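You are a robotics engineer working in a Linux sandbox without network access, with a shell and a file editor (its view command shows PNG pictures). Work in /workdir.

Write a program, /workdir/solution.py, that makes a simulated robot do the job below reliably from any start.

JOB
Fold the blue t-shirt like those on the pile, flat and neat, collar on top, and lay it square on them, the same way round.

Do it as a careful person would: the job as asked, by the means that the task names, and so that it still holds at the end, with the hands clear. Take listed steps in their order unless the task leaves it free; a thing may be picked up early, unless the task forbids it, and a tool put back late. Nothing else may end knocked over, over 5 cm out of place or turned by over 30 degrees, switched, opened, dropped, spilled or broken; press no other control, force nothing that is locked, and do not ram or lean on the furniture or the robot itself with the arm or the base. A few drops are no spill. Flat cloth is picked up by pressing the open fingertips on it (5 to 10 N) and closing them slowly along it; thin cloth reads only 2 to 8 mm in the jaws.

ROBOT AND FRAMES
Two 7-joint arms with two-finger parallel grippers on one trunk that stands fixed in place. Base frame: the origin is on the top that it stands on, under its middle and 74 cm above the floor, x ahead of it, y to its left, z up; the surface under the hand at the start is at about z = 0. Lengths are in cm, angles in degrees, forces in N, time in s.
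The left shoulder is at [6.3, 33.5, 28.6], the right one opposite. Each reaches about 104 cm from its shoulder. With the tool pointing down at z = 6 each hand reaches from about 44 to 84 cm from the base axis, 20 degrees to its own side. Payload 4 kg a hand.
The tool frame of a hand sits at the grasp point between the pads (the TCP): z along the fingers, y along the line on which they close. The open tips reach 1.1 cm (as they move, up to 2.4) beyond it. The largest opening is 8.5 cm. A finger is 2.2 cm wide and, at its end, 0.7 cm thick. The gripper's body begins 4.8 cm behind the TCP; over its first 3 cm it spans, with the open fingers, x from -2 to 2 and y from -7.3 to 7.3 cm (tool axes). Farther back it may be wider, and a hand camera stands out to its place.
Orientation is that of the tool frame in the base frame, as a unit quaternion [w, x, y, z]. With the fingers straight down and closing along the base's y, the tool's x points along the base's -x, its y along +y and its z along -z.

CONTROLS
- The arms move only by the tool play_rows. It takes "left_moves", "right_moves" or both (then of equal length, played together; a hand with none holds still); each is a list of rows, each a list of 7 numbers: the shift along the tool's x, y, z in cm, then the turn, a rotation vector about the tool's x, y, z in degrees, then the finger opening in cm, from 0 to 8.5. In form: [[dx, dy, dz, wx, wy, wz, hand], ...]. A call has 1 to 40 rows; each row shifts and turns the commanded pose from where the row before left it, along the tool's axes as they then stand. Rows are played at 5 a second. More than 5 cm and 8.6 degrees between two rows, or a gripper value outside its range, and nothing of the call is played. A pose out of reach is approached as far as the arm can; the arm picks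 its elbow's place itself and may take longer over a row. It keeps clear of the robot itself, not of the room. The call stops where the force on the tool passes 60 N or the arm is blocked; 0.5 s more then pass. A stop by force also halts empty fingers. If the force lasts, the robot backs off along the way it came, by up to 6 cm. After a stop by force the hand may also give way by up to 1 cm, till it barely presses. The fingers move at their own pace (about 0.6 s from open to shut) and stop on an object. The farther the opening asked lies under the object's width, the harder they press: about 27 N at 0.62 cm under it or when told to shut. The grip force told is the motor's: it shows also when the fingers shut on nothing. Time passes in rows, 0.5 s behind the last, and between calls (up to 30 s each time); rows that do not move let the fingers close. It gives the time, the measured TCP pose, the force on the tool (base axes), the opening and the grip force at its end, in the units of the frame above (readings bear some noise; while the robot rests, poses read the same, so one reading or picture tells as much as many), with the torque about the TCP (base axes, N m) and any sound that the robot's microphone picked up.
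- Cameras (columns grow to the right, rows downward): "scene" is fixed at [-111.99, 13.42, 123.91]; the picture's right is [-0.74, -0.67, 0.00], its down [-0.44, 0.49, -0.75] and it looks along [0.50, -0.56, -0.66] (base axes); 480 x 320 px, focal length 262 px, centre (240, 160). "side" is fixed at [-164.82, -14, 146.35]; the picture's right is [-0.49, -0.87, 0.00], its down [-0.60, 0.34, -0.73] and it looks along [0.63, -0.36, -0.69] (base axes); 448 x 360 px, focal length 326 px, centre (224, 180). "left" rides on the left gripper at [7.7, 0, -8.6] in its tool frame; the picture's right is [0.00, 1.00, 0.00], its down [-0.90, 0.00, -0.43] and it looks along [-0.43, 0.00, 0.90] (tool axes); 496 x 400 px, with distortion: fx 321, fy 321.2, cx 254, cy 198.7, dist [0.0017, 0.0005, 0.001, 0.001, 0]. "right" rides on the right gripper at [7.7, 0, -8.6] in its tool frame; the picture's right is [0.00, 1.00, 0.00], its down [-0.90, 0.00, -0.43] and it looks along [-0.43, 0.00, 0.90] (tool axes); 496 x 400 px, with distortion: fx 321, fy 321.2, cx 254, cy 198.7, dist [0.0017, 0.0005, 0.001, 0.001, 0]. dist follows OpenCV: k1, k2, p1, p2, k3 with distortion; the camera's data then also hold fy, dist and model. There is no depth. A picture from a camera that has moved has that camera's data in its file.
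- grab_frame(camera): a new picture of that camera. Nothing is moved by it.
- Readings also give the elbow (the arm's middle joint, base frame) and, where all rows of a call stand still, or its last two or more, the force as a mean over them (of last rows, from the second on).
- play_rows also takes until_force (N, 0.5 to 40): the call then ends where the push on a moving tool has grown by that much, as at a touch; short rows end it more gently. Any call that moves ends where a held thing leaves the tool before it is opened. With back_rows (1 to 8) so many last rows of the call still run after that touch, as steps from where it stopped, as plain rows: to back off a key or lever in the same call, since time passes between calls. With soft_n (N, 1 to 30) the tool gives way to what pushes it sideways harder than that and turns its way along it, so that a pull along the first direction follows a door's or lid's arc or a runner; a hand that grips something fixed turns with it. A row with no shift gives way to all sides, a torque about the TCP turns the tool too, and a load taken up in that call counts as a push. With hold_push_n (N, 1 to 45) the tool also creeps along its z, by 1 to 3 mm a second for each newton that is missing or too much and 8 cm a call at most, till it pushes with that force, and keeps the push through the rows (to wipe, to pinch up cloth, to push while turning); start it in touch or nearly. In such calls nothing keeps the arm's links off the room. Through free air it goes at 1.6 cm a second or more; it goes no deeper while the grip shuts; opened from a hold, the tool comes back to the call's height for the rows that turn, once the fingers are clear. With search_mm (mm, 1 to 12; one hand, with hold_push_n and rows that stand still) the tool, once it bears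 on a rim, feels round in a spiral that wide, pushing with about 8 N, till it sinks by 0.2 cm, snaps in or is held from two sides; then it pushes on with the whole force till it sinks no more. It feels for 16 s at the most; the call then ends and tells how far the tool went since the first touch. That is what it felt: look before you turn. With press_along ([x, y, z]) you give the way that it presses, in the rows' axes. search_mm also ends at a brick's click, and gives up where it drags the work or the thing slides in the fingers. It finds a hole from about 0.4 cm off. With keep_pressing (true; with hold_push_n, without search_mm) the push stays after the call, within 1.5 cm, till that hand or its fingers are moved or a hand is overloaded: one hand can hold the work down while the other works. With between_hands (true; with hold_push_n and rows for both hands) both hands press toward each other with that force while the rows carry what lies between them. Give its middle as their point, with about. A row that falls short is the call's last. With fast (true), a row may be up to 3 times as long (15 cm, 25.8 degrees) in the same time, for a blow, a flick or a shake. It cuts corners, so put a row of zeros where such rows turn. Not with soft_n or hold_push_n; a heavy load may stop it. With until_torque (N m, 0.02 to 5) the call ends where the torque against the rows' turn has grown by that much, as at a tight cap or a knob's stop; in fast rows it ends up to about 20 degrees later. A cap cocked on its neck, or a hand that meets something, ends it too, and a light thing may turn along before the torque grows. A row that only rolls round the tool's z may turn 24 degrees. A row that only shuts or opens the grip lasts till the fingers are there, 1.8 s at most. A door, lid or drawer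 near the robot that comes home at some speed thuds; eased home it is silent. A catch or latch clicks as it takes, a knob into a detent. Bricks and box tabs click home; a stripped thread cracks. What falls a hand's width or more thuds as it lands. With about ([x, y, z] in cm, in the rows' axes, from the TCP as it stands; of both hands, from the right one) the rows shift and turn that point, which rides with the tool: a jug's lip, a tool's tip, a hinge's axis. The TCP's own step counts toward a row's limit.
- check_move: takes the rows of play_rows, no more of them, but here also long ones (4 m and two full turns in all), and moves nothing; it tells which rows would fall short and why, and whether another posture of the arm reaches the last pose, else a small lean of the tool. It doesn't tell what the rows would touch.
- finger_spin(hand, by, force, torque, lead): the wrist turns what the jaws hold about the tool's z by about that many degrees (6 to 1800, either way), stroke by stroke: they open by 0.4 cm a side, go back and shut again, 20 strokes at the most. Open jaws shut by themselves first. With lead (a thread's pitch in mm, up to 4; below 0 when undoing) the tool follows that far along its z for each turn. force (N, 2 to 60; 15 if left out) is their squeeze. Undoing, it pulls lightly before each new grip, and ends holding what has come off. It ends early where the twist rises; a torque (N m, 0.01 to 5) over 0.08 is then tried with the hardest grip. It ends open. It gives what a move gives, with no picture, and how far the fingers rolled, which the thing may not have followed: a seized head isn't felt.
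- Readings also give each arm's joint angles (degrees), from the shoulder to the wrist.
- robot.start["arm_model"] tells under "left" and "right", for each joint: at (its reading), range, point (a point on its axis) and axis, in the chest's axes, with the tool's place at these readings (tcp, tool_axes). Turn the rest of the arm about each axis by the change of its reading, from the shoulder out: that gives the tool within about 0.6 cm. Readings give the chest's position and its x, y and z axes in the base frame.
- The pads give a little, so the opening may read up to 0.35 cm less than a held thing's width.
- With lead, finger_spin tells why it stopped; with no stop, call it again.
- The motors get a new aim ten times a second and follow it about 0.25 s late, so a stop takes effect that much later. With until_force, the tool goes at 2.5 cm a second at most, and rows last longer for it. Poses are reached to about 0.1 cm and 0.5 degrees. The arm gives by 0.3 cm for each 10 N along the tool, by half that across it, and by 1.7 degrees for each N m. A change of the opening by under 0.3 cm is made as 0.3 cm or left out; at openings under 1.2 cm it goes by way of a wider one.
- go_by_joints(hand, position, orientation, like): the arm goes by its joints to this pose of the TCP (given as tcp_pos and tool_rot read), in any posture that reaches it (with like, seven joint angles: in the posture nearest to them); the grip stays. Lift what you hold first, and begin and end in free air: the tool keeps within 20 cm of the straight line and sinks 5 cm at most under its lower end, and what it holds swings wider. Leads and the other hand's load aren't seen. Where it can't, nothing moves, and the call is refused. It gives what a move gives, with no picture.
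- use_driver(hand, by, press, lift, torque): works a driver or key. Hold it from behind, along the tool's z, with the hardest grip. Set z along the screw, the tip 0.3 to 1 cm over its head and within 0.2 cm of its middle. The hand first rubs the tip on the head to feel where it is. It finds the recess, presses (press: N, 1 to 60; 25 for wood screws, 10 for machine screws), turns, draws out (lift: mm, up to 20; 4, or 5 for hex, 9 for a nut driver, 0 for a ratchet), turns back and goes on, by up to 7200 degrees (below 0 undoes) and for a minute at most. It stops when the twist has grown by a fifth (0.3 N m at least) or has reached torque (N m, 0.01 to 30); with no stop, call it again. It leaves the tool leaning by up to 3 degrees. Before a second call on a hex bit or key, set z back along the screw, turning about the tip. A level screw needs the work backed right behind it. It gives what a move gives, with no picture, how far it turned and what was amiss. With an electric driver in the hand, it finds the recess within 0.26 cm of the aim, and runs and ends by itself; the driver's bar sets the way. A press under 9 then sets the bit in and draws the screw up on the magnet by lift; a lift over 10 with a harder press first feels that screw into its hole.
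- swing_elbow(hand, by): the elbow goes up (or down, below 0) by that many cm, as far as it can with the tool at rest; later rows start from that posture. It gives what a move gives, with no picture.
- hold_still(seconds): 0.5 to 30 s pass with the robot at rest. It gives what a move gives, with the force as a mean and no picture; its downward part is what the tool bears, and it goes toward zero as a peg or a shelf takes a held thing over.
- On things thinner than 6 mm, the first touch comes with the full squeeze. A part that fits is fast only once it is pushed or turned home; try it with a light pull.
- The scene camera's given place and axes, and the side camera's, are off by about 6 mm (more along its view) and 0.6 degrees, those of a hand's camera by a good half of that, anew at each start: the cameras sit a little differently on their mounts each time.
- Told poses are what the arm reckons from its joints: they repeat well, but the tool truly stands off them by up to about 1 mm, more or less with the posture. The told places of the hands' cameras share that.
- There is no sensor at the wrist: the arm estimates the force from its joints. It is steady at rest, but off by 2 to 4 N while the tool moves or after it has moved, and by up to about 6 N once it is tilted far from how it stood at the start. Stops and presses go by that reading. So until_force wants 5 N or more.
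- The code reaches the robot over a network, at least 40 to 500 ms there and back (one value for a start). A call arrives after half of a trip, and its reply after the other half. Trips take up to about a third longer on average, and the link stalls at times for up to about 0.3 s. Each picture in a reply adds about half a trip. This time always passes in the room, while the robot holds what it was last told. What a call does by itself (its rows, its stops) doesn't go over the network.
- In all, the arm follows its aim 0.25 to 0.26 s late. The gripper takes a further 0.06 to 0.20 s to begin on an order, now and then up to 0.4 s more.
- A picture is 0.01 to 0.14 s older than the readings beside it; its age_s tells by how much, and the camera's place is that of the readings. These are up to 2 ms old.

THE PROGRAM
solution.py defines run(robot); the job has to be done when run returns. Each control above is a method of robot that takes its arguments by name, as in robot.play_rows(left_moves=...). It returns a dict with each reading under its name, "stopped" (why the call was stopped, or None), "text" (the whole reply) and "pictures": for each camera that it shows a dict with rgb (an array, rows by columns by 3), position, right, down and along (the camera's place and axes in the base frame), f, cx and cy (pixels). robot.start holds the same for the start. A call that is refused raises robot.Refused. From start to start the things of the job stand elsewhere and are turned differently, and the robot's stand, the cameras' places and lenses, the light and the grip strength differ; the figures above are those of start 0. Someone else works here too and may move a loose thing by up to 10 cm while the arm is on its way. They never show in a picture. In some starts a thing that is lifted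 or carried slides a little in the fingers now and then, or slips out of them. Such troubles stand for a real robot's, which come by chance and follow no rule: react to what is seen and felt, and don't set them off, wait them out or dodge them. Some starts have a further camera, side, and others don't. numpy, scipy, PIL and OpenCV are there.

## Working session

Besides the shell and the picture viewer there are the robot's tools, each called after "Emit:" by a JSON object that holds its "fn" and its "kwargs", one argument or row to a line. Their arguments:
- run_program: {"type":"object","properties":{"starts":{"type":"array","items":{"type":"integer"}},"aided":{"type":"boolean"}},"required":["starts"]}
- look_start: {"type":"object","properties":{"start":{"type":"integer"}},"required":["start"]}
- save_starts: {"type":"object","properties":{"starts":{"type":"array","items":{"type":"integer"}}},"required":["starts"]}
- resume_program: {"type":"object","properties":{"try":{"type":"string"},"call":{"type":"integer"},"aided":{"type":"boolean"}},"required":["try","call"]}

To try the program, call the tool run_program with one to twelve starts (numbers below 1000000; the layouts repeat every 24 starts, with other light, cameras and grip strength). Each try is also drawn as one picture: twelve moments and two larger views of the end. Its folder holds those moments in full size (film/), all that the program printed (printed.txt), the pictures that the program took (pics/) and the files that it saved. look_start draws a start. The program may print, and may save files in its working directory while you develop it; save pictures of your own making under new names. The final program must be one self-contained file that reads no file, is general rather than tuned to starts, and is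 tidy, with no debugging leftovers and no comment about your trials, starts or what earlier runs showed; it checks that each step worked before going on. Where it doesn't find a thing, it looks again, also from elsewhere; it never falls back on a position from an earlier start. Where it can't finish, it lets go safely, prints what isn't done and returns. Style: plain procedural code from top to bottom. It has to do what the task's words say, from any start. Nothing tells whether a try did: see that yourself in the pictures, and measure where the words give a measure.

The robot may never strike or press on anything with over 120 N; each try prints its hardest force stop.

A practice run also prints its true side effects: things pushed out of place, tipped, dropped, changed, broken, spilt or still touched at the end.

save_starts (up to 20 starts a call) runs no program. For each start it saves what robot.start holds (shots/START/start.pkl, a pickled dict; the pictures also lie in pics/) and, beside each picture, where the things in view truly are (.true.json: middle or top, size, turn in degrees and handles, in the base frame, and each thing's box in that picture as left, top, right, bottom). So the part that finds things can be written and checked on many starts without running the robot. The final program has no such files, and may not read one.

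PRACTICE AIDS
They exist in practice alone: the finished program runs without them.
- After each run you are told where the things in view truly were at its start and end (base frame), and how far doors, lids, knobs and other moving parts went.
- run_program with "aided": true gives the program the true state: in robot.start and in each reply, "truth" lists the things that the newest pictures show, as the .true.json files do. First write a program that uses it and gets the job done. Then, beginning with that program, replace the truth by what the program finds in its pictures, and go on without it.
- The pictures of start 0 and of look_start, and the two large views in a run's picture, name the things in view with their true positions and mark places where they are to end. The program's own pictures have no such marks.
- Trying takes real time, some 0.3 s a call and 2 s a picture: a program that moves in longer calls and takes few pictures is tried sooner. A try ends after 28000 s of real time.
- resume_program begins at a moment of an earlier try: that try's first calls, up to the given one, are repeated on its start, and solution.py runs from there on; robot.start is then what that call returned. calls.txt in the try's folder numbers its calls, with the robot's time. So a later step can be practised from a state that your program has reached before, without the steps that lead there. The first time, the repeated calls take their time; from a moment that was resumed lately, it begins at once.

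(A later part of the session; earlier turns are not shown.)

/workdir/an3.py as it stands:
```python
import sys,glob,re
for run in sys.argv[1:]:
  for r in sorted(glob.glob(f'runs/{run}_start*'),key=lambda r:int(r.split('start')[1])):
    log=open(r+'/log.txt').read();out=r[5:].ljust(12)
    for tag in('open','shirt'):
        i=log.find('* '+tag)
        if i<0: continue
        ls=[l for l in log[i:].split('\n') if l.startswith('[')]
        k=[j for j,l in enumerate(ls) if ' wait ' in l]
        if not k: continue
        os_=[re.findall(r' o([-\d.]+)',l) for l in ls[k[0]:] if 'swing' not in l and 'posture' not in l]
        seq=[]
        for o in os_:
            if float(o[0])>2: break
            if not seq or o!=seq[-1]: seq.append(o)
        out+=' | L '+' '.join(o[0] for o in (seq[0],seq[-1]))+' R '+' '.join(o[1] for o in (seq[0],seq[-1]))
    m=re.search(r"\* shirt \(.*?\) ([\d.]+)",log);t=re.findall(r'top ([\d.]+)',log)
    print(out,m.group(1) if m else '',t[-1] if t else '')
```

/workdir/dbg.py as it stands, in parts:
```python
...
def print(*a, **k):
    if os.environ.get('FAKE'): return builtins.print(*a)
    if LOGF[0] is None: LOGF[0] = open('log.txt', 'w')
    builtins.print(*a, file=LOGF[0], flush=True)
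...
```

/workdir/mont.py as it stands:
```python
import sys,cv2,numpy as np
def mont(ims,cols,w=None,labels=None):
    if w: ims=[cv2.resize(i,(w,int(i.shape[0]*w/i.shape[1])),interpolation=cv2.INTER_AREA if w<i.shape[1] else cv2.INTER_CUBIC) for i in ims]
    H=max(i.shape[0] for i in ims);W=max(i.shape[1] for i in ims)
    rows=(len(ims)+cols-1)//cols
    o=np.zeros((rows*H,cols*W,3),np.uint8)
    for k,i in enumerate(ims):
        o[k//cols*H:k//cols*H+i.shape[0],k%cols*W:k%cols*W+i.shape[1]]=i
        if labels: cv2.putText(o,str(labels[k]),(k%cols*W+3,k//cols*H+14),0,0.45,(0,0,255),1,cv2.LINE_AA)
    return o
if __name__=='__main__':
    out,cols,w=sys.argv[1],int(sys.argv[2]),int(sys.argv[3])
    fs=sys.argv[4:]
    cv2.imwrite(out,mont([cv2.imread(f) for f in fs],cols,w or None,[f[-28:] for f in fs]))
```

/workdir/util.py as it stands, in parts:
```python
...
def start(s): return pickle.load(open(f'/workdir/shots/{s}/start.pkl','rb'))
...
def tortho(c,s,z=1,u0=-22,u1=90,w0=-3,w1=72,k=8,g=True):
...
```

Emit:
{"fn": "run_program", "kwargs": {
  "starts": [152,153,154,155,156,157,158,160,161,162,163,164],
  "aided": true
}}

```text
start 152: the program ran to its end; ended at 269 s after 113 calls; force stops 0; side effects: none; picture: runs/044_start152/film.png
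truly, at the start (base frame, cm): blue t-shirt middle [27.9, -13.8, 3.3], its own corners (two of the hem, then the upper outer ends) [[18.3, -33.3, 0.2], [16.0, 3.6, 0.2], [38.4, -6.1, 0.1], [36.9, -18.3, 0.1]], the middle of its top edge [31.6, -14.2, 7.3], 25% lying open; folded blue t-shirt middle [16.1, -59.0, 2.9], turned -89.0 degrees; folded blue t-shirt middle [17.8, -58.4, 0.9], turned -91.0 degrees
truly, at the end (base frame, cm): blue t-shirt middle [14.1, -58.2, 4.9], its own corners (two of the hem, then the upper outer ends) [[27.5, -52.3, 4.2], [25.1, -60.1, 4.5], [21.7, -53.4, 4.0], [18.9, -61.0, 5.4]], the middle of its top edge [32.9, -57.5, 4.1], 30% lying open; folded blue t-shirt middle [15.2, -58.5, 2.9], turned -89.0 degrees; folded blue t-shirt middle [16.6, -58.8, 0.9], turned -90.0 degrees

start 153: the program ran to its end; ended at 242 s after 99 calls; force stops 0; side effects: none; picture: runs/044_start153/film.png
truly, at the start (base frame, cm): blue t-shirt middle [36.0, -23.1, 3.3], its own corners (two of the hem, then the upper outer ends) [[41.5, -44.2, 0.2], [15.7, -17.7, 0.2], [39.0, -10.4, 0.1], [45.7, -20.7, 0.1]], the middle of its top edge [39.1, -21.0, 7.3], 25% lying open; folded blue t-shirt middle [57.9, -60.2, 2.9], turned -44.0 degrees; folded blue t-shirt middle [58.7, -58.6, 0.9], turned -46.0 degrees
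truly, at the end (base frame, cm): blue t-shirt middle [56.5, -61.6, 4.9], its own corners (two of the hem, then the upper outer ends) [[61.0, -47.1, 4.1], [63.6, -55.5, 4.6], [59.5, -54.9, 4.3], [62.2, -58.4, 5.5]], the middle of its top edge [68.8, -47.6, 4.1], 30% lying open; folded blue t-shirt middle [57.2, -61.0, 2.9], turned -43.0 degrees; folded blue t-shirt middle [58.0, -59.2, 0.9], turned -44.0 degrees

start 154: the program ran to its end; ended at 271 s after 109 calls; force stops 0; side effects: none; picture: runs/044_start154/film.png
truly, at the start (base frame, cm): blue t-shirt middle [28.7, -14.5, 3.3], its own corners (two of the hem, then the upper outer ends) [[19.0, -34.0, 0.2], [16.9, 2.9, 0.2], [39.3, -6.9, 0.1], [37.6, -19.1, 0.1]], the middle of its top edge [32.4, -15.0, 7.3], 25% lying open; folded blue t-shirt middle [17.7, -59.1, 2.9], turned -90.0 degrees; folded blue t-shirt middle [19.4, -58.8, 0.9], turned -93.0 degrees
truly, at the end (base frame, cm): blue t-shirt middle [16.3, -57.2, 5.0], its own corners (two of the hem, then the upper outer ends) [[28.3, -50.9, 4.9], [27.0, -61.9, 4.4], [26.0, -57.0, 4.0], [20.6, -60.4, 5.8]], the middle of its top edge [34.5, -57.6, 4.1], 30% lying open; folded blue t-shirt middle [17.1, -57.3, 2.9], turned -91.0 degrees; folded blue t-shirt middle [18.7, -56.6, 0.9], turned -92.0 degrees

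start 155: the program ran to its end; ended at 244 s after 106 calls; force stops 0; side effects: none; picture: runs/044_start155/film.png
truly, at the start (base frame, cm): blue t-shirt middle [33.5, -23.7, 3.3], its own corners (two of the hem, then the upper outer ends) [[37.1, -45.1, 0.2], [13.7, -16.6, 0.2], [37.5, -11.3, 0.1], [43.4, -22.1, 0.1]], the middle of its top edge [36.7, -21.8, 7.3], 25% lying open; folded blue t-shirt middle [57.2, -54.5, 2.9], turned -43.0 degrees; folded blue t-shirt middle [57.9, -52.9, 0.9], turned -45.0 degrees
truly, at the end (base frame, cm): blue t-shirt middle [54.9, -55.4, 5.0], its own corners (two of the hem, then the upper outer ends) [[56.5, -43.4, 4.5], [63.6, -47.9, 4.1], [58.2, -50.0, 4.0], [62.0, -53.3, 4.9]], the middle of its top edge [66.3, -41.6, 4.1], 29% lying open; folded blue t-shirt middle [56.0, -54.9, 2.9], turned -42.0 degrees; folded blue t-shirt middle [56.9, -53.2, 0.9], turned -44.0 degrees

start 156: the program ran to its end; ended at 265 s after 95 calls; force stops 0; side effects: none; picture: runs/044_start156/film.png
truly, at the start (base frame, cm): blue t-shirt middle [32.8, -20.7, 3.3], its own corners (two of the hem, then the upper outer ends) [[39.4, -41.4, 0.2], [12.3, -16.4, 0.2], [35.1, -7.8, 0.1], [42.4, -17.7, 0.1]], the middle of its top edge [35.8, -18.4, 7.3], 25% lying open; folded blue t-shirt middle [53.4, -58.2, 2.9], turned -44.0 degrees; folded blue t-shirt middle [54.3, -56.6, 0.9], turned -46.0 degrees
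truly, at the end (base frame, cm): blue t-shirt middle [52.8, -61.1, 5.0], its own corners (two of the hem, then the upper outer ends) [[58.4, -48.2, 4.1], [60.0, -54.7, 4.5], [55.3, -53.7, 4.4], [58.2, -61.0, 5.6]], the middle of its top edge [64.5, -46.2, 4.1], 30% lying open; folded blue t-shirt middle [53.4, -59.2, 2.9], turned -43.0 degrees; folded blue t-shirt middle [54.3, -57.6, 0.9], turned -45.0 degrees

start 157: the program ran to its end; ended at 226 s after 89 calls; force stops 0; side effects: none; picture: runs/044_start157/film.png
truly, at the start (base frame, cm): blue t-shirt middle [33.7, -20.2, 3.3], its own corners (two of the hem, then the upper outer ends) [[38.4, -41.5, 0.2], [13.6, -14.1, 0.2], [37.1, -7.6, 0.1], [43.5, -18.2, 0.1]], the middle of its top edge [36.9, -18.2, 7.3], 25% lying open; folded blue t-shirt middle [57.5, -53.9, 2.9], turned -45.0 degrees; folded blue t-shirt middle [58.5, -52.5, 0.9], turned -48.0 degrees
truly, at the end (base frame, cm): blue t-shirt middle [56.9, -55.0, 4.9], its own corners (two of the hem, then the upper outer ends) [[61.4, -42.8, 4.7], [67.3, -48.4, 4.1], [56.6, -49.2, 4.0], [63.6, -52.2, 4.8]], the middle of its top edge [69.6, -42.4, 4.1], 30% lying open; folded blue t-shirt middle [56.5, -54.6, 2.9], turned -45.0 degrees; folded blue t-shirt middle [57.8, -53.3, 0.9], turned -46.0 degrees

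start 158: the program ran to its end; ended at 232 s after 96 calls; force stops 0; side effects: none; picture: runs/044_start158/film.png
truly, at the start (base frame, cm): blue t-shirt middle [33.4, -23.3, 3.3], its own corners (two of the hem, then the upper outer ends) [[38.6, -44.4, 0.2], [13.1, -17.7, 0.2], [36.5, -10.6, 0.1], [43.1, -20.9, 0.1]], the middle of its top edge [36.5, -21.2, 7.3], 25% lying open; folded blue t-shirt middle [54.2, -57.0, 2.9], turned -46.0 degrees; folded blue t-shirt middle [55.2, -55.6, 0.9], turned -48.0 degrees
truly, at the end (base frame, cm): blue t-shirt middle [52.4, -59.1, 5.0], its own corners (two of the hem, then the upper outer ends) [[56.8, -46.6, 4.3], [60.2, -51.7, 5.1], [52.6, -51.0, 4.0], [59.4, -58.5, 4.8]], the middle of its top edge [65.8, -45.9, 4.2], 29% lying open; folded blue t-shirt middle [53.3, -57.7, 2.9], turned -45.0 degrees; folded blue t-shirt middle [54.5, -56.2, 0.9], turned -46.0 degrees

start 160: the program ran to its end; ended at 235 s after 101 calls; force stops 0; side effects: none; picture: runs/044_start160/film.png
truly, at the start (base frame, cm): blue t-shirt middle [33.8, -20.1, 3.3], its own corners (two of the hem, then the upper outer ends) [[37.7, -41.5, 0.2], [14.0, -13.2, 0.2], [37.8, -7.6, 0.1], [43.7, -18.4, 0.1]], the middle of its top edge [37.1, -18.2, 7.3], 25% lying open; folded blue t-shirt middle [59.1, -51.7, 2.9], turned -47.0 degrees; folded blue t-shirt middle [60.2, -50.5, 0.9], turned -49.0 degrees
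truly, at the end (base frame, cm): blue t-shirt middle [56.7, -51.8, 5.0], its own corners (two of the hem, then the upper outer ends) [[62.4, -40.2, 5.0], [63.5, -46.6, 5.3], [54.3, -44.7, 4.0], [63.0, -48.5, 4.9]], the middle of its top edge [71.5, -38.8, 4.1], 30% lying open; folded blue t-shirt middle [57.8, -51.6, 2.9], turned -46.0 degrees; folded blue t-shirt middle [59.2, -50.3, 0.9], turned -47.0 degrees

start 161: the program ran to its end; ended at 241 s after 97 calls; force stops 0; side effects: none; picture: runs/044_start161/film.png
truly, at the start (base frame, cm): blue t-shirt middle [26.2, -13.7, 3.3], its own corners (two of the hem, then the upper outer ends) [[17.3, -33.6, 0.2], [13.6, 3.1, 0.2], [36.4, -5.6, 0.1], [35.3, -17.9, 0.1]], the middle of its top edge [29.9, -14.0, 7.3], 25% lying open; folded blue t-shirt middle [18.3, -58.6, 2.9], turned -89.0 degrees; folded blue t-shirt middle [20.0, -58.2, 0.9], turned -92.0 degrees
truly, at the end (base frame, cm): blue t-shirt middle [15.7, -56.9, 5.0], its own corners (two of the hem, then the upper outer ends) [[26.2, -48.3, 4.8], [27.9, -56.5, 4.1], [21.1, -50.4, 4.0], [20.2, -59.1, 4.9]], the middle of its top edge [33.2, -56.5, 4.2], 29% lying open; folded blue t-shirt middle [17.6, -57.3, 2.9], turned -88.0 degrees; folded blue t-shirt middle [19.1, -57.6, 0.9], turned -89.0 degrees

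start 162: the program ran to its end; ended at 211 s after 88 calls; force stops 0; side effects: none; picture: runs/044_start162/film.png
truly, at the start (base frame, cm): blue t-shirt middle [33.8, -20.2, 3.3], its own corners (two of the hem, then the upper outer ends) [[39.6, -41.2, 0.2], [13.4, -15.1, 0.2], [36.6, -7.5, 0.1], [43.5, -17.6, 0.1]], the middle of its top edge [36.9, -18.1, 7.3], 25% lying open; folded blue t-shirt middle [54.4, -56.6, 2.9], turned -45.0 degrees; folded blue t-shirt middle [55.3, -55.1, 0.9], turned -48.0 degrees
truly, at the end (base frame, cm): blue t-shirt middle [52.7, -58.5, 4.9], its own corners (two of the hem, then the upper outer ends) [[57.3, -46.8, 4.5], [60.4, -50.7, 4.2], [53.7, -50.6, 4.0], [58.5, -56.5, 5.4]], the middle of its top edge [66.3, -45.2, 4.1], 30% lying open; folded blue t-shirt middle [53.8, -57.4, 2.9], turned -45.0 degrees; folded blue t-shirt middle [54.9, -55.7, 0.9], turned -46.0 degrees

start 163: the program ran to its end; ended at 223 s after 92 calls; force stops 0; side effects: none; picture: runs/044_start163/film.png
truly, at the start (base frame, cm): blue t-shirt middle [31.8, -23.2, 3.3], its own corners (two of the hem, then the upper outer ends) [[37.6, -44.2, 0.2], [11.5, -18.0, 0.2], [34.7, -10.5, 0.1], [41.6, -20.6, 0.1]], the middle of its top edge [34.9, -21.1, 7.3], 25% lying open; folded blue t-shirt middle [56.0, -54.7, 2.9], turned -45.0 degrees; folded blue t-shirt middle [56.9, -53.3, 0.9], turned -48.0 degrees
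truly, at the end (base frame, cm): blue t-shirt middle [54.8, -55.9, 4.9], its own corners (two of the hem, then the upper outer ends) [[59.2, -42.4, 5.1], [61.7, -49.6, 4.5], [55.2, -47.5, 4.0], [61.9, -54.8, 4.9]], the middle of its top edge [68.4, -42.3, 4.1], 30% lying open; folded blue t-shirt middle [55.3, -54.9, 2.9], turned -46.0 degrees; folded blue t-shirt middle [56.6, -53.6, 0.9], turned -47.0 degrees

start 164: the program ran to its end; ended at 268 s after 116 calls; force stops 0; side effects: none; picture: runs/044_start164/film.png
truly, at the start (base frame, cm): blue t-shirt middle [31.1, -18.5, 3.3], its own corners (two of the hem, then the upper outer ends) [[20.0, -37.2, 0.2], [20.6, -0.3, 0.2], [42.3, -11.7, 0.1], [39.7, -23.7, 0.1]], the middle of its top edge [34.8, -19.2, 7.3], 25% lying open; folded blue t-shirt middle [17.3, -59.6, 2.9], turned -89.0 degrees; folded blue t-shirt middle [19.0, -59.1, 0.9], turned -91.0 degrees
truly, at the end (base frame, cm): blue t-shirt middle [15.6, -58.9, 5.1], its own corners (two of the hem, then the upper outer ends) [[19.2, -49.8, 5.5], [27.5, -57.5, 4.1], [19.8, -57.4, 4.0], [18.6, -62.2, 4.9]], the middle of its top edge [30.0, -60.1, 4.1], 28% lying open; folded blue t-shirt middle [15.6, -58.5, 2.9], turned -89.0 degrees; folded blue t-shirt middle [17.3, -58.2, 0.9], turned -89.0 degrees
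```

```bash
cd /workdir && python3 an3.py 044 && for r in runs/044*; do echo ${r#*start} $(sed -n '/\* shirt/,$p' $r/log.txt | grep -o "top [0-9.]*" | cut -c5- | tr '\n' ' ') $(grep -c "\* shirt" $r/log.txt) $(grep "\* stack" $r/log.txt); done; I=0 python3 zm.py 044 4 10 152,153,154,155,156,157,158,160,161,162,163,164
```

```text
044_start152 | L 0.36 0.41 R 0.32 0.32 | L 0.64 0.6 R 0.71 0.69 35.36 9.2
044_start153 | L 0.42 0.42 R 0.46 0.46 | L 0.72 0.72 R 0.8 0.76 36.28 7.1
044_start154 | L 0.48 0.48 R 0.48 0.48 | L 0.67 0.67 R 0.67 0.67 36.02 8.1
044_start155 | L 0.47 0.47 R 0.51 0.47 | L 0.86 0.86 R 0.86 0.74 35.18 7.6
044_start156 | L 0.41 0.36 R 0.59 0.48 | L 0.65 0.65 R 0.68 0.68 36.18 7.1
044_start157 | L 0.44 0.47 R 0.47 0.44 | L 0.73 0.68 R 0.65 0.6 34.76 7.2
044_start158 | L 0.33 0.33 R 0.35 0.35 | L 0.68 0.6 R 0.6 0.6 35.99 7.2
044_start160 | L 0.44 0.44 R 0.44 0.44 | L 0.63 0.61 R 0.63 0.61 36.6 7.2
044_start161 | L 0.48 0.45 R 0.39 0.36 | L 0.67 0.64 R 0.67 0.64 35.36 8.7
044_start162 | L 0.36 0.32 R 0.36 0.4 | L 0.8 0.72 R 0.64 0.6 36.17 7.2
044_start163 | L 0.36 0.4 R 0.33 0.33 | L 0.63 0.56 R 0.79 0.73 36.16 7.0
044_start164 | L 0.45 0.25 R 0.48 0.39 | L 0.81 0.81 R 0.45 0.39 34.99 7.9
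152 47.2 10.0 9.2 9.2 9.2 9.2 2 NOTES.md an.py an2.py an3.py an4.py an5.py core.py core_042.py core_old.py dbg.py dd.sh dry.py e1.py e10.py e2.py e3.py e32.py e4.py e5.py e6.py e7.py e8.py e9.py e_push.py fake.py fk.py fl.py go.sh hmap.py ik.py job.py job_020.py job_022.py job_023.py job_024.py job_025.py job_027.py job_028.py job_029.py job_031.py job_035.py job_037.py job_038.py job_039.py job_040.py job_042.py job_043.py kin.py lay.py layouts.pkl lib0.py mk.sh mont.py motion.py motion_020.py motion_022.py motion_023.py motion_025.py motion_040.py motion_042.py motion_old.py opt.py orth.py pics reachlay.py res.py rp.py runs sh.py shots show.py sm.sh solution.py start0 t1.py t10.py t2.py t3.py t4.py t5.py t6.py t7.py t8.py t9.py util.py v var.py walltest.py xl.py xp.py zh.py zm.py stack [-0.1, 16.4] -1.71 [1.5, 1.4]
153 55.3 8.9 7.1 7.0 7.1 2 NOTES.md an.py an2.py an3.py an4.py an5.py core.py core_042.py core_old.py dbg.py dd.sh dry.py e1.py e10.py e2.py e3.py e32.py e4.py e5.py e6.py e7.py e8.py e9.py e_push.py fake.py fk.py fl.py go.sh hmap.py ik.py job.py job_020.py job_022.py job_023.py job_024.py job_025.py job_027.py job_028.py job_029.py job_031.py job_035.py job_037.py job_038.py job_039.py job_040.py job_042.py job_043.py kin.py lay.py layouts.pkl lib0.py mk.sh mont.py motion.py motion_020.py motion_022.py motion_023.py motion_025.py motion_040.py motion_042.py motion_old.py opt.py orth.py pics reachlay.py res.py rp.py runs sh.py shots show.py sm.sh solution.py start0 t1.py t10.py t2.py t3.py t4.py t5.py t6.py t7.py t8.py t9.py util.py v var.py walltest.py xl.py xp.py zh.py zm.py stack [0.9, 16.1] -1.64 [1.8, 1.4]
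154 46.9 10.2 8.3 8.1 8.1 2 NOTES.md an.py an2.py an3.py an4.py an5.py core.py core_042.py core_old.py dbg.py dd.sh dry.py e1.py e10.py e2.py e3.py e32.py e4.py e5.py e6.py e7.py e8.py e9.py e_push.py fake.py fk.py fl.py go.sh hmap.py ik.py job.py job_020.py job_022.py job_023.py job_024.py job_025.py job_027.py job_028.py job_029.py job_031.py job_035.py job_037.py job_038.py job_039.py job_040.py job_042.py job_043.py kin.py lay.py layouts.pkl lib0.py mk.sh mont.py motion.py motion_020.py motion_022.py motion_023.py motion_025.py motion_040.py motion_042.py motion_old.py opt.py orth.py pics reachlay.py res.py rp.py runs sh.py shots show.py sm.sh solution.py start0 t1.py t10.py t2.py t3.py t4.py t5.py t6.py t7.py t8.py t9.py util.py v var.py walltest.py xl.py xp.py zh.py zm.py stack [1.1, 16.2] -1.0 [1.7, 1.1]
155 55.1 9.0 7.6 7.3 7.6 2 NOTES.md an.py an2.py an3.py an4.py an5.py core.py core_042.py core_old.py dbg.py dd.sh dry.py e1.py e10.py e2.py e3.py e32.py e4.py e5.py e6.py e7.py e8.py e9.py e_push.py fake.py fk.py fl.py go.sh hmap.py ik.py job.py job_020.py job_022.py job_023.py job_024.py job_025.py job_027.py job_028.py job_029.py job_031.py job_035.py job_037.py job_038.py job_039.py job_040.py job_042.py job_043.py kin.py lay.py layouts.pkl lib0.py mk.sh mont.py motion.py motion_020.py motion_022.py motion_023.py motion_025.py motion_040.py motion_042.py motion_old.py opt.py orth.py pics reachlay.py res.py rp.py runs sh.py shots show.py sm.sh solution.py start0 t1.py t10.py t2.py t3.py t4.py t5.py t6.py t7.py t8.py t9.py util.py v var.py walltest.py xl.py xp.py zh.py zm.py stack [1.7, 17.3] -0.98 [2.0, 0.5]
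156 54.9 8.8 7.4 7.2 7.1 2 NOTES.md an.py an2.py an3.py an4.py an5.py core.py core_042.py core_old.py dbg.py dd.sh dry.py e1.py e10.py e2.py e3.py e32.py e4.py e5.py e6.py e7.py e8.py e9.py e_push.py fake.py fk.py fl.py go.sh hmap.py ik.py job.py job_020.py job_022.py job_023.py job_024.py job_025.py job_027.py job_028.py job_029.py job_031.py job_035.py job_037.py job_038.py job_039.py job_040.py job_042.py job_043.py kin.py lay.py layouts.pkl lib0.py mk.sh mont.py motion.py motion_020.py motion_022.py motion_023.py motion_025.py motion_040.py motion_042.py motion_old.py opt.py orth.py pics reachlay.py res.py rp.py runs sh.py shots show.py sm.sh solution.py start0 t1.py t10.py t2.py t3.py t4.py t5.py t6.py t7.py t8.py t9.py util.py v var.py walltest.py xl.py xp.py zh.py zm.py stack [0.2, 17.0] -2.57 [1.3, 1.4]
157 54.5 9.5 8.2 7.2 7.1 7.2 1 NOTES.md an.py an2.py an3.py an4.py an5.py core.py core_042.py core_old.py dbg.py dd.sh dry.py e1.py e10.py e2.py e3.py e32.py e4.py e5.py e6.py e7.py e8.py e9.py e_push.py fake.py fk.py fl.py go.sh hmap.py ik.py job.py job_020.py job_022.py job_023.py job_024.py job_025.py job_027.py job_028.py job_029.py job_031.py job_035.py job_037.py job_038.py job_039.py job_040.py job_042.py job_043.py kin.py lay.py layouts.pkl lib0.py mk.sh mont.py motion.py motion_020.py motion_022.py motion_023.py motion_025.py motion_040.py motion_042.py motion_old.py opt.py orth.py pics reachlay.py res.py rp.py runs sh.py shots show.py sm.sh solution.py start0 t1.py t10.py t2.py t3.py t4.py t5.py t6.py t7.py t8.py t9.py util.py v var.py walltest.py xl.py xp.py zh.py zm.py stack [-0.9, 16.3] 0.55 [1.4, 1.5]
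158 54.2 9.7 7.4 7.2 7.2 1 NOTES.md an.py an2.py an3.py an4.py an5.py core.py core_042.py core_old.py dbg.py dd.sh dry.py e1.py e10.py e2.py e3.py e32.py e4.py e5.py e6.py e7.py e8.py e9.py e_push.py fake.py fk.py fl.py go.sh hmap.py ik.py job.py job_020.py job_022.py job_023.py job_024.py job_025.py job_027.py job_028.py job_029.py job_031.py job_035.py job_037.py job_038.py job_039.py job_040.py job_042.py job_043.py kin.py lay.py layouts.pkl lib0.py mk.sh mont.py motion.py motion_020.py motion_022.py motion_023.py motion_025.py motion_040.py motion_042.py motion_old.py opt.py orth.py pics reachlay.py res.py rp.py runs sh.py shots show.py sm.sh solution.py start0 t1.py t10.py t2.py t3.py t4.py t5.py t6.py t7.py t8.py t9.py util.py v var.py walltest.py xl.py xp.py zh.py zm.py stack [-1.2, 17.2] -4.88 [0.8, 1.3]
160 52.9 9.2 7.6 7.2 7.2 1 NOTES.md an.py an2.py an3.py an4.py an5.py core.py core_042.py core_old.py dbg.py dd.sh dry.py e1.py e10.py e2.py e3.py e32.py e4.py e5.py e6.py e7.py e8.py e9.py e_push.py fake.py fk.py fl.py go.sh hmap.py ik.py job.py job_020.py job_022.py job_023.py job_024.py job_025.py job_027.py job_028.py job_029.py job_031.py job_035.py job_037.py job_038.py job_039.py job_040.py job_042.py job_043.py kin.py lay.py layouts.pkl lib0.py mk.sh mont.py motion.py motion_020.py motion_022.py motion_023.py motion_025.py motion_040.py motion_042.py motion_old.py opt.py orth.py pics reachlay.py res.py rp.py runs sh.py shots show.py sm.sh solution.py start0 t1.py t10.py t2.py t3.py t4.py t5.py t6.py t7.py t8.py t9.py util.py v var.py walltest.py xl.py xp.py zh.py zm.py stack [-0.2, 16.1] -2.76 [1.4, 1.8]
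161 47.8 9.1 8.8 8.7 8.7 1 NOTES.md an.py an2.py an3.py an4.py an5.py core.py core_042.py core_old.py dbg.py dd.sh dry.py e1.py e10.py e2.py e3.py e32.py e4.py e5.py e6.py e7.py e8.py e9.py e_push.py fake.py fk.py fl.py go.sh hmap.py ik.py job.py job_020.py job_022.py job_023.py job_024.py job_025.py job_027.py job_028.py job_029.py job_031.py job_035.py job_037.py job_038.py job_039.py job_040.py job_042.py job_043.py kin.py lay.py layouts.pkl lib0.py mk.sh mont.py motion.py motion_020.py motion_022.py motion_023.py motion_025.py motion_040.py motion_042.py motion_old.py opt.py orth.py pics reachlay.py res.py rp.py runs sh.py shots show.py sm.sh solution.py start0 t1.py t10.py t2.py t3.py t4.py t5.py t6.py t7.py t8.py t9.py util.py v var.py walltest.py xl.py xp.py zh.py zm.py stack [-1.0, 17.7] -3.45 [1.5, 0.3]
162 54.5 9.1 7.2 7.2 1 NOTES.md an.py an2.py an3.py an4.py an5.py core.py core_042.py core_old.py dbg.py dd.sh dry.py e1.py e10.py e2.py e3.py e32.py e4.py e5.py e6.py e7.py e8.py e9.py e_push.py fake.py fk.py fl.py go.sh hmap.py ik.py job.py job_020.py job_022.py job_023.py job_024.py job_025.py job_027.py job_028.py job_029.py job_031.py job_035.py job_037.py job_038.py job_039.py job_040.py job_042.py job_043.py kin.py lay.py layouts.pkl lib0.py mk.sh mont.py motion.py motion_020.py motion_022.py motion_023.py motion_025.py motion_040.py motion_042.py motion_old.py opt.py orth.py pics reachlay.py res.py rp.py runs sh.py shots show.py sm.sh solution.py start0 t1.py t10.py t2.py t3.py t4.py t5.py t6.py t7.py t8.py t9.py util.py v var.py walltest.py xl.py xp.py zh.py zm.py stack [-0.9, 17.1] -5.51 [0.7, 1.4]
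163 54.5 9.3 7.4 7.0 7.0 1 NOTES.md an.py an2.py an3.py an4.py an5.py core.py core_042.py core_old.py dbg.py dd.sh dry.py e1.py e10.py e2.py e3.py e32.py e4.py e5.py e6.py e7.py e8.py e9.py e_push.py fake.py fk.py fl.py go.sh hmap.py ik.py job.py job_020.py job_022.py job_023.py job_024.py job_025.py job_027.py job_028.py job_029.py job_031.py job_035.py job_037.py job_038.py job_039.py job_040.py job_042.py job_043.py kin.py lay.py layouts.pkl lib0.py mk.sh mont.py motion.py motion_020.py motion_022.py motion_023.py motion_025.py motion_040.py motion_042.py motion_old.py opt.py orth.py pics reachlay.py res.py rp.py runs sh.py shots show.py sm.sh solution.py start0 t1.py t10.py t2.py t3.py t4.py t5.py t6.py t7.py t8.py t9.py util.py v var.py walltest.py xl.py xp.py zh.py zm.py stack [-0.7, 16.4] -1.61 [1.0, 1.5]
164 47.5 9.4 7.9 7.9 2 NOTES.md an.py an2.py an3.py an4.py an5.py core.py core_042.py core_old.py dbg.py dd.sh dry.py e1.py e10.py e2.py e3.py e32.py e4.py e5.py e6.py e7.py e8.py e9.py e_push.py fake.py fk.py fl.py go.sh hmap.py ik.py job.py job_020.py job_022.py job_023.py job_024.py job_025.py job_027.py job_028.py job_029.py job_031.py job_035.py job_037.py job_038.py job_039.py job_040.py job_042.py job_043.py kin.py lay.py layouts.pkl lib0.py mk.sh mont.py motion.py motion_020.py motion_022.py motion_023.py motion_025.py motion_040.py motion_042.py motion_old.py opt.py orth.py pics reachlay.py res.py rp.py runs sh.py shots show.py sm.sh solution.py start0 t1.py t10.py t2.py t3.py t4.py t5.py t6.py t7.py t8.py t9.py util.py v var.py walltest.py xl.py xp.py zh.py zm.py stack [0.4, 17.1] -0.03 [1.5, 1.9]
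```

View /workdir/v/a.png

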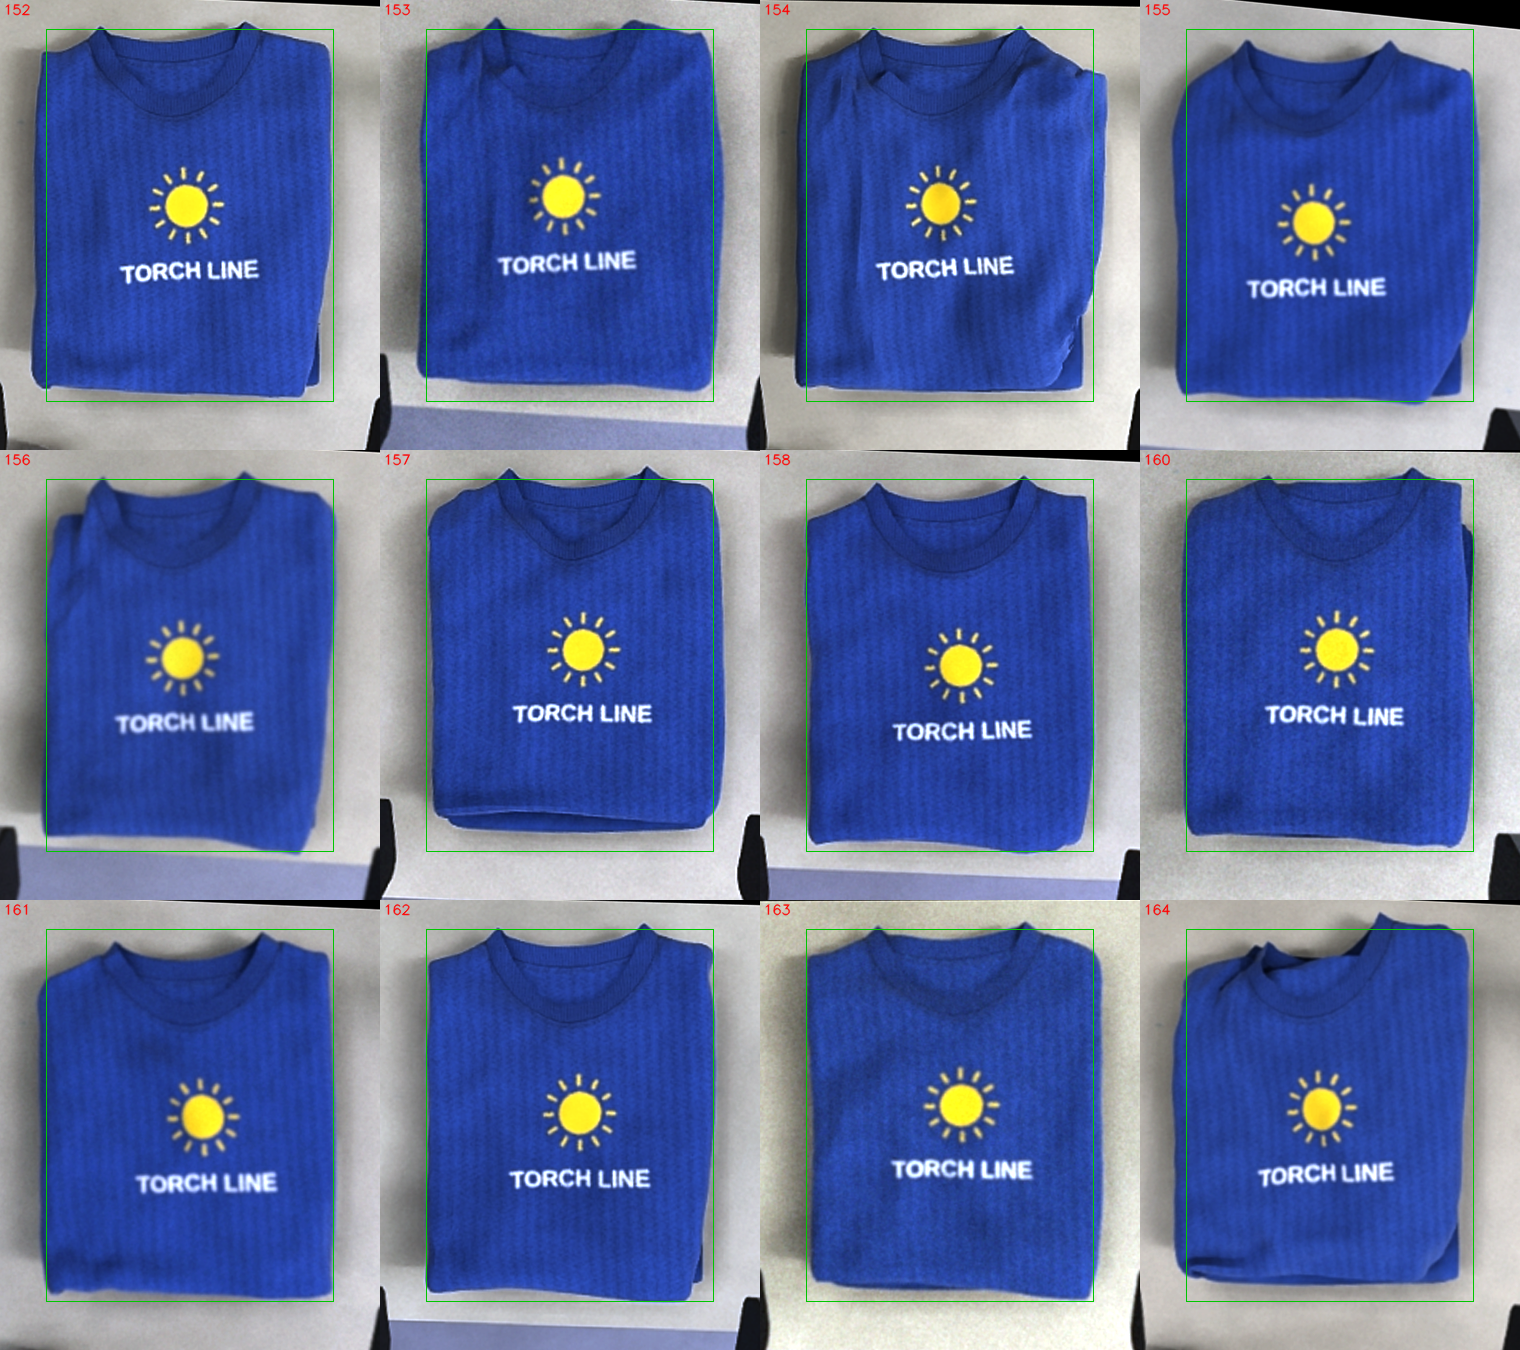

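```bash
cd /workdir; cat sh.py; python3 - <<'E'
from util import *
import re,glob
ims=[];names=[]
log=open('runs/044_start164/log.txt').read()
for m in re.finditer(r"\* (open|shirt) .*",log):
    n=int(re.findall(r'cam (\d+)',log[:m.start()])[-1]);print(n,m.group(0))
    ims.append(tortho(pickle.load(open(f'runs/044_start164/cam{n:02d}.pkl','rb'))[0],164,1,20,95,-2,56,7));names.append(str(n))
cv2.imwrite('v/a.png',mont(ims,4,None,names))
E
sed -n '/\* open/,/\* shirt/p' runs/044_start164/log.txt | grep "^\[" | cut -c1-170 | head -12
```

```text
# sh.py cols k run:start,... ; env I = stereo index (0 before pats, 1 after)
import sys,glob,re,os;from util import *
out=[];names=[];k=float(sys.argv[2]);x0,x1,y0,y1=-18,18,-3,39
for tag in sys.argv[3].split(','):
  run,s=tag.split(':');r=f'runs/{run}_start{s}';s=int(s);log=open(r+'/log.txt').read()
  ms=list(re.finditer(r"\* stereo \('F', \[([-\d.]+), ([-\d.]+)\], ([-\d.]+)\) (\d+)",log))
  for I in map(int,os.environ.get('I','1').split(',')):
    u,w,a,n=map(float,ms[I].groups());a=np.radians(a);n=int(n)
    cams=[pickle.load(open(f'{r}/cam{i:02d}.pkl','rb'))[0] for i in range(n,n+4)]
    X,Y=np.meshgrid(np.arange(x1,x0,-1/k),np.arange(y0,y1,1/k));zs=np.arange(3,10.5,0.15);vol=[];rgbs=[]
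    for z in zs:
        P=tframe(s)(u+X*np.cos(a)-Y*np.sin(a),w+X*np.sin(a)+Y*np.cos(a),z);ims=[]
        for c in cams:
            uv=proj(c,P)[0].astype(np.float32);ims.append(cv2.remap(np.ascontiguousarray(c['rgb'][...,::-1]),uv[...,0],uv[...,1],cv2.INTER_CUBIC).astype(np.float32))
        g=[np.log(i.sum(2)+20) for i in ims];g=[cv2.GaussianBlur(b,(0,0),k*.15)-cv2.GaussianBlur(b,(0,0),k*1.2) for b in g]
        g=[b/np.sqrt(cv2.GaussianBlur(b*b,(0,0),k*.75)+1e-4) for b in g]
        vol.append(cv2.GaussianBlur(np.var(g,0),(0,0),k*.9));rgbs.append(np.median(ims,0))
    i=np.array(vol).argmin(0);h=cv2.medianBlur(zs[i].astype(np.float32),5)-3.9
    rgb=np.take_along_axis(np.array(rgbs),i[None,...,None],0)[0].astype(np.uint8)
    blue=(rgb[...,0].astype(int)-rgb[...,2]>15)
    col=cv2.applyColorMap(np.clip(h/5*255,0,255).astype(np.uint8),cv2.COLORMAP_TURBO);col[~blue]//=4
    for y in range(16,h.shape[0],28):
        for x in range(14,h.shape[1],32):
            if blue[y,x]: cv2.putText(col,f'{h[y,x]:.1f}',(x-12,y+4),0,.38,(0,0,0))
    print(tag,I,np.percentile(h[blue],[5,25,50,75,95]).round(1));out.append(col);names.append(f'{tag} {I}')
cv2.imwrite('v/a.png',mont(out,int(sys.argv[1]),None,names))
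7 * open ('F', [60.1, 3.8], 0.4) 17.47 21.13 [60.2, 64.5]
10 * shirt ('F', [60.2, 5.7], 0.6) 34.99 [-0.4, -0.4]
11 * shirt ('F', [62.3, 5.9], 1.7) 35.2 [-1.1, -0.6]
[524s t=76.3] play  l:[76.5, 40.0, 11.1] [0, 18, 91] F[0, 1, 1] o4.96 r:[39.5, 39.9, 11.1] [1, -18, 271] F[1, 0, 0] o5.04
[525s t=77.2] swing left  l:[76.5, 40.1, 11.1] [0, 18, 91] F[0, 1, 0] o5.01 r:[39.5, 39.9, 11.2] [0, -18, 271] F[0, 0, 0] o5.04 left hand out of reach, approached as far 
[564s t=80.7] play  l:[76.7, 40.2, 2.8] [-1, 18, 91] F[0, 1, 9] o0.45 r:[39.5, 39.9, 2.8] [0, -18, 271] F[-2, 3, 4] o0.48
[580s t=81.8] wait  l:[76.7, 40.2, 2.8] [-1, 18, 91] F[0, 1, 8] o0.45 r:[39.5, 39.9, 2.8] [0, -18, 271] F[-2, 3, 4] o0.48
[645s t=86.6] play  l:[77.5, 9.0, 34.7] [0, 18, 91] F[0, 0, -1] o0.25 r:[39.2, 9.0, 34.5] [6, -18, 270] F[0, 1, -1] o0.36
[706s t=92.3] play  l:[77.2, 39.7, 3.2] [-1, 18, 91] F[2, -1, -1] o0.25 r:[38.9, 39.0, 3.2] [-5, -18, 271] F[1, 1, 1] o0.39
[727s t=94.7] play  l:[76.3, 39.8, 13.2] [0, 18, 91] F[0, -1, -1] o3.05 r:[39.8, 38.7, 13.2] [-5, -18, 271] F[0, 1, -2] o3.0
[728s t=96.8] play  l:[49.9, 20.0, 38.1] [3, -3, 136] F[0, 0, 0] o8.48 r:[39.8, 38.8, 13.2] [-5, -18, 271] F[1, 0, -2] o3.0
[730s t=99.2] posture  l:[49.9, 20.0, 38.1] [4, -3, 136] F[0, 0, 1] o8.48 r:[39.8, 38.8, 13.1] [-5, -18, 271] F[0, 0, 0] o3.0
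[734s t=101.8] play  l:[49.9, 20.1, 38.1] [4, -3, 136] F[0, 0, 1] o8.48 r:[-0.1, 55.8, 45.2] [21, 0, 181] F[0, 2, 0] o8.51
[736s t=103.0] play  l:[50.3, 20.1, 38.4] [4, -3, 136] F[-1, 0, 0] o8.48 r:[-0.2, 55.7, 45.1] [20, 0, 181] F[1, 0, 1] o8.51
[737s t=104.7] swing right  l:[50.3, 20.1, 38.4] [4, -3, 136] F[-1, 0, 1] o8.48 r:[-0.2, 55.7, 45.2] [20, 0, 181] F[0, 1, 0] o8.51 right hand out of reach, approached as 
```

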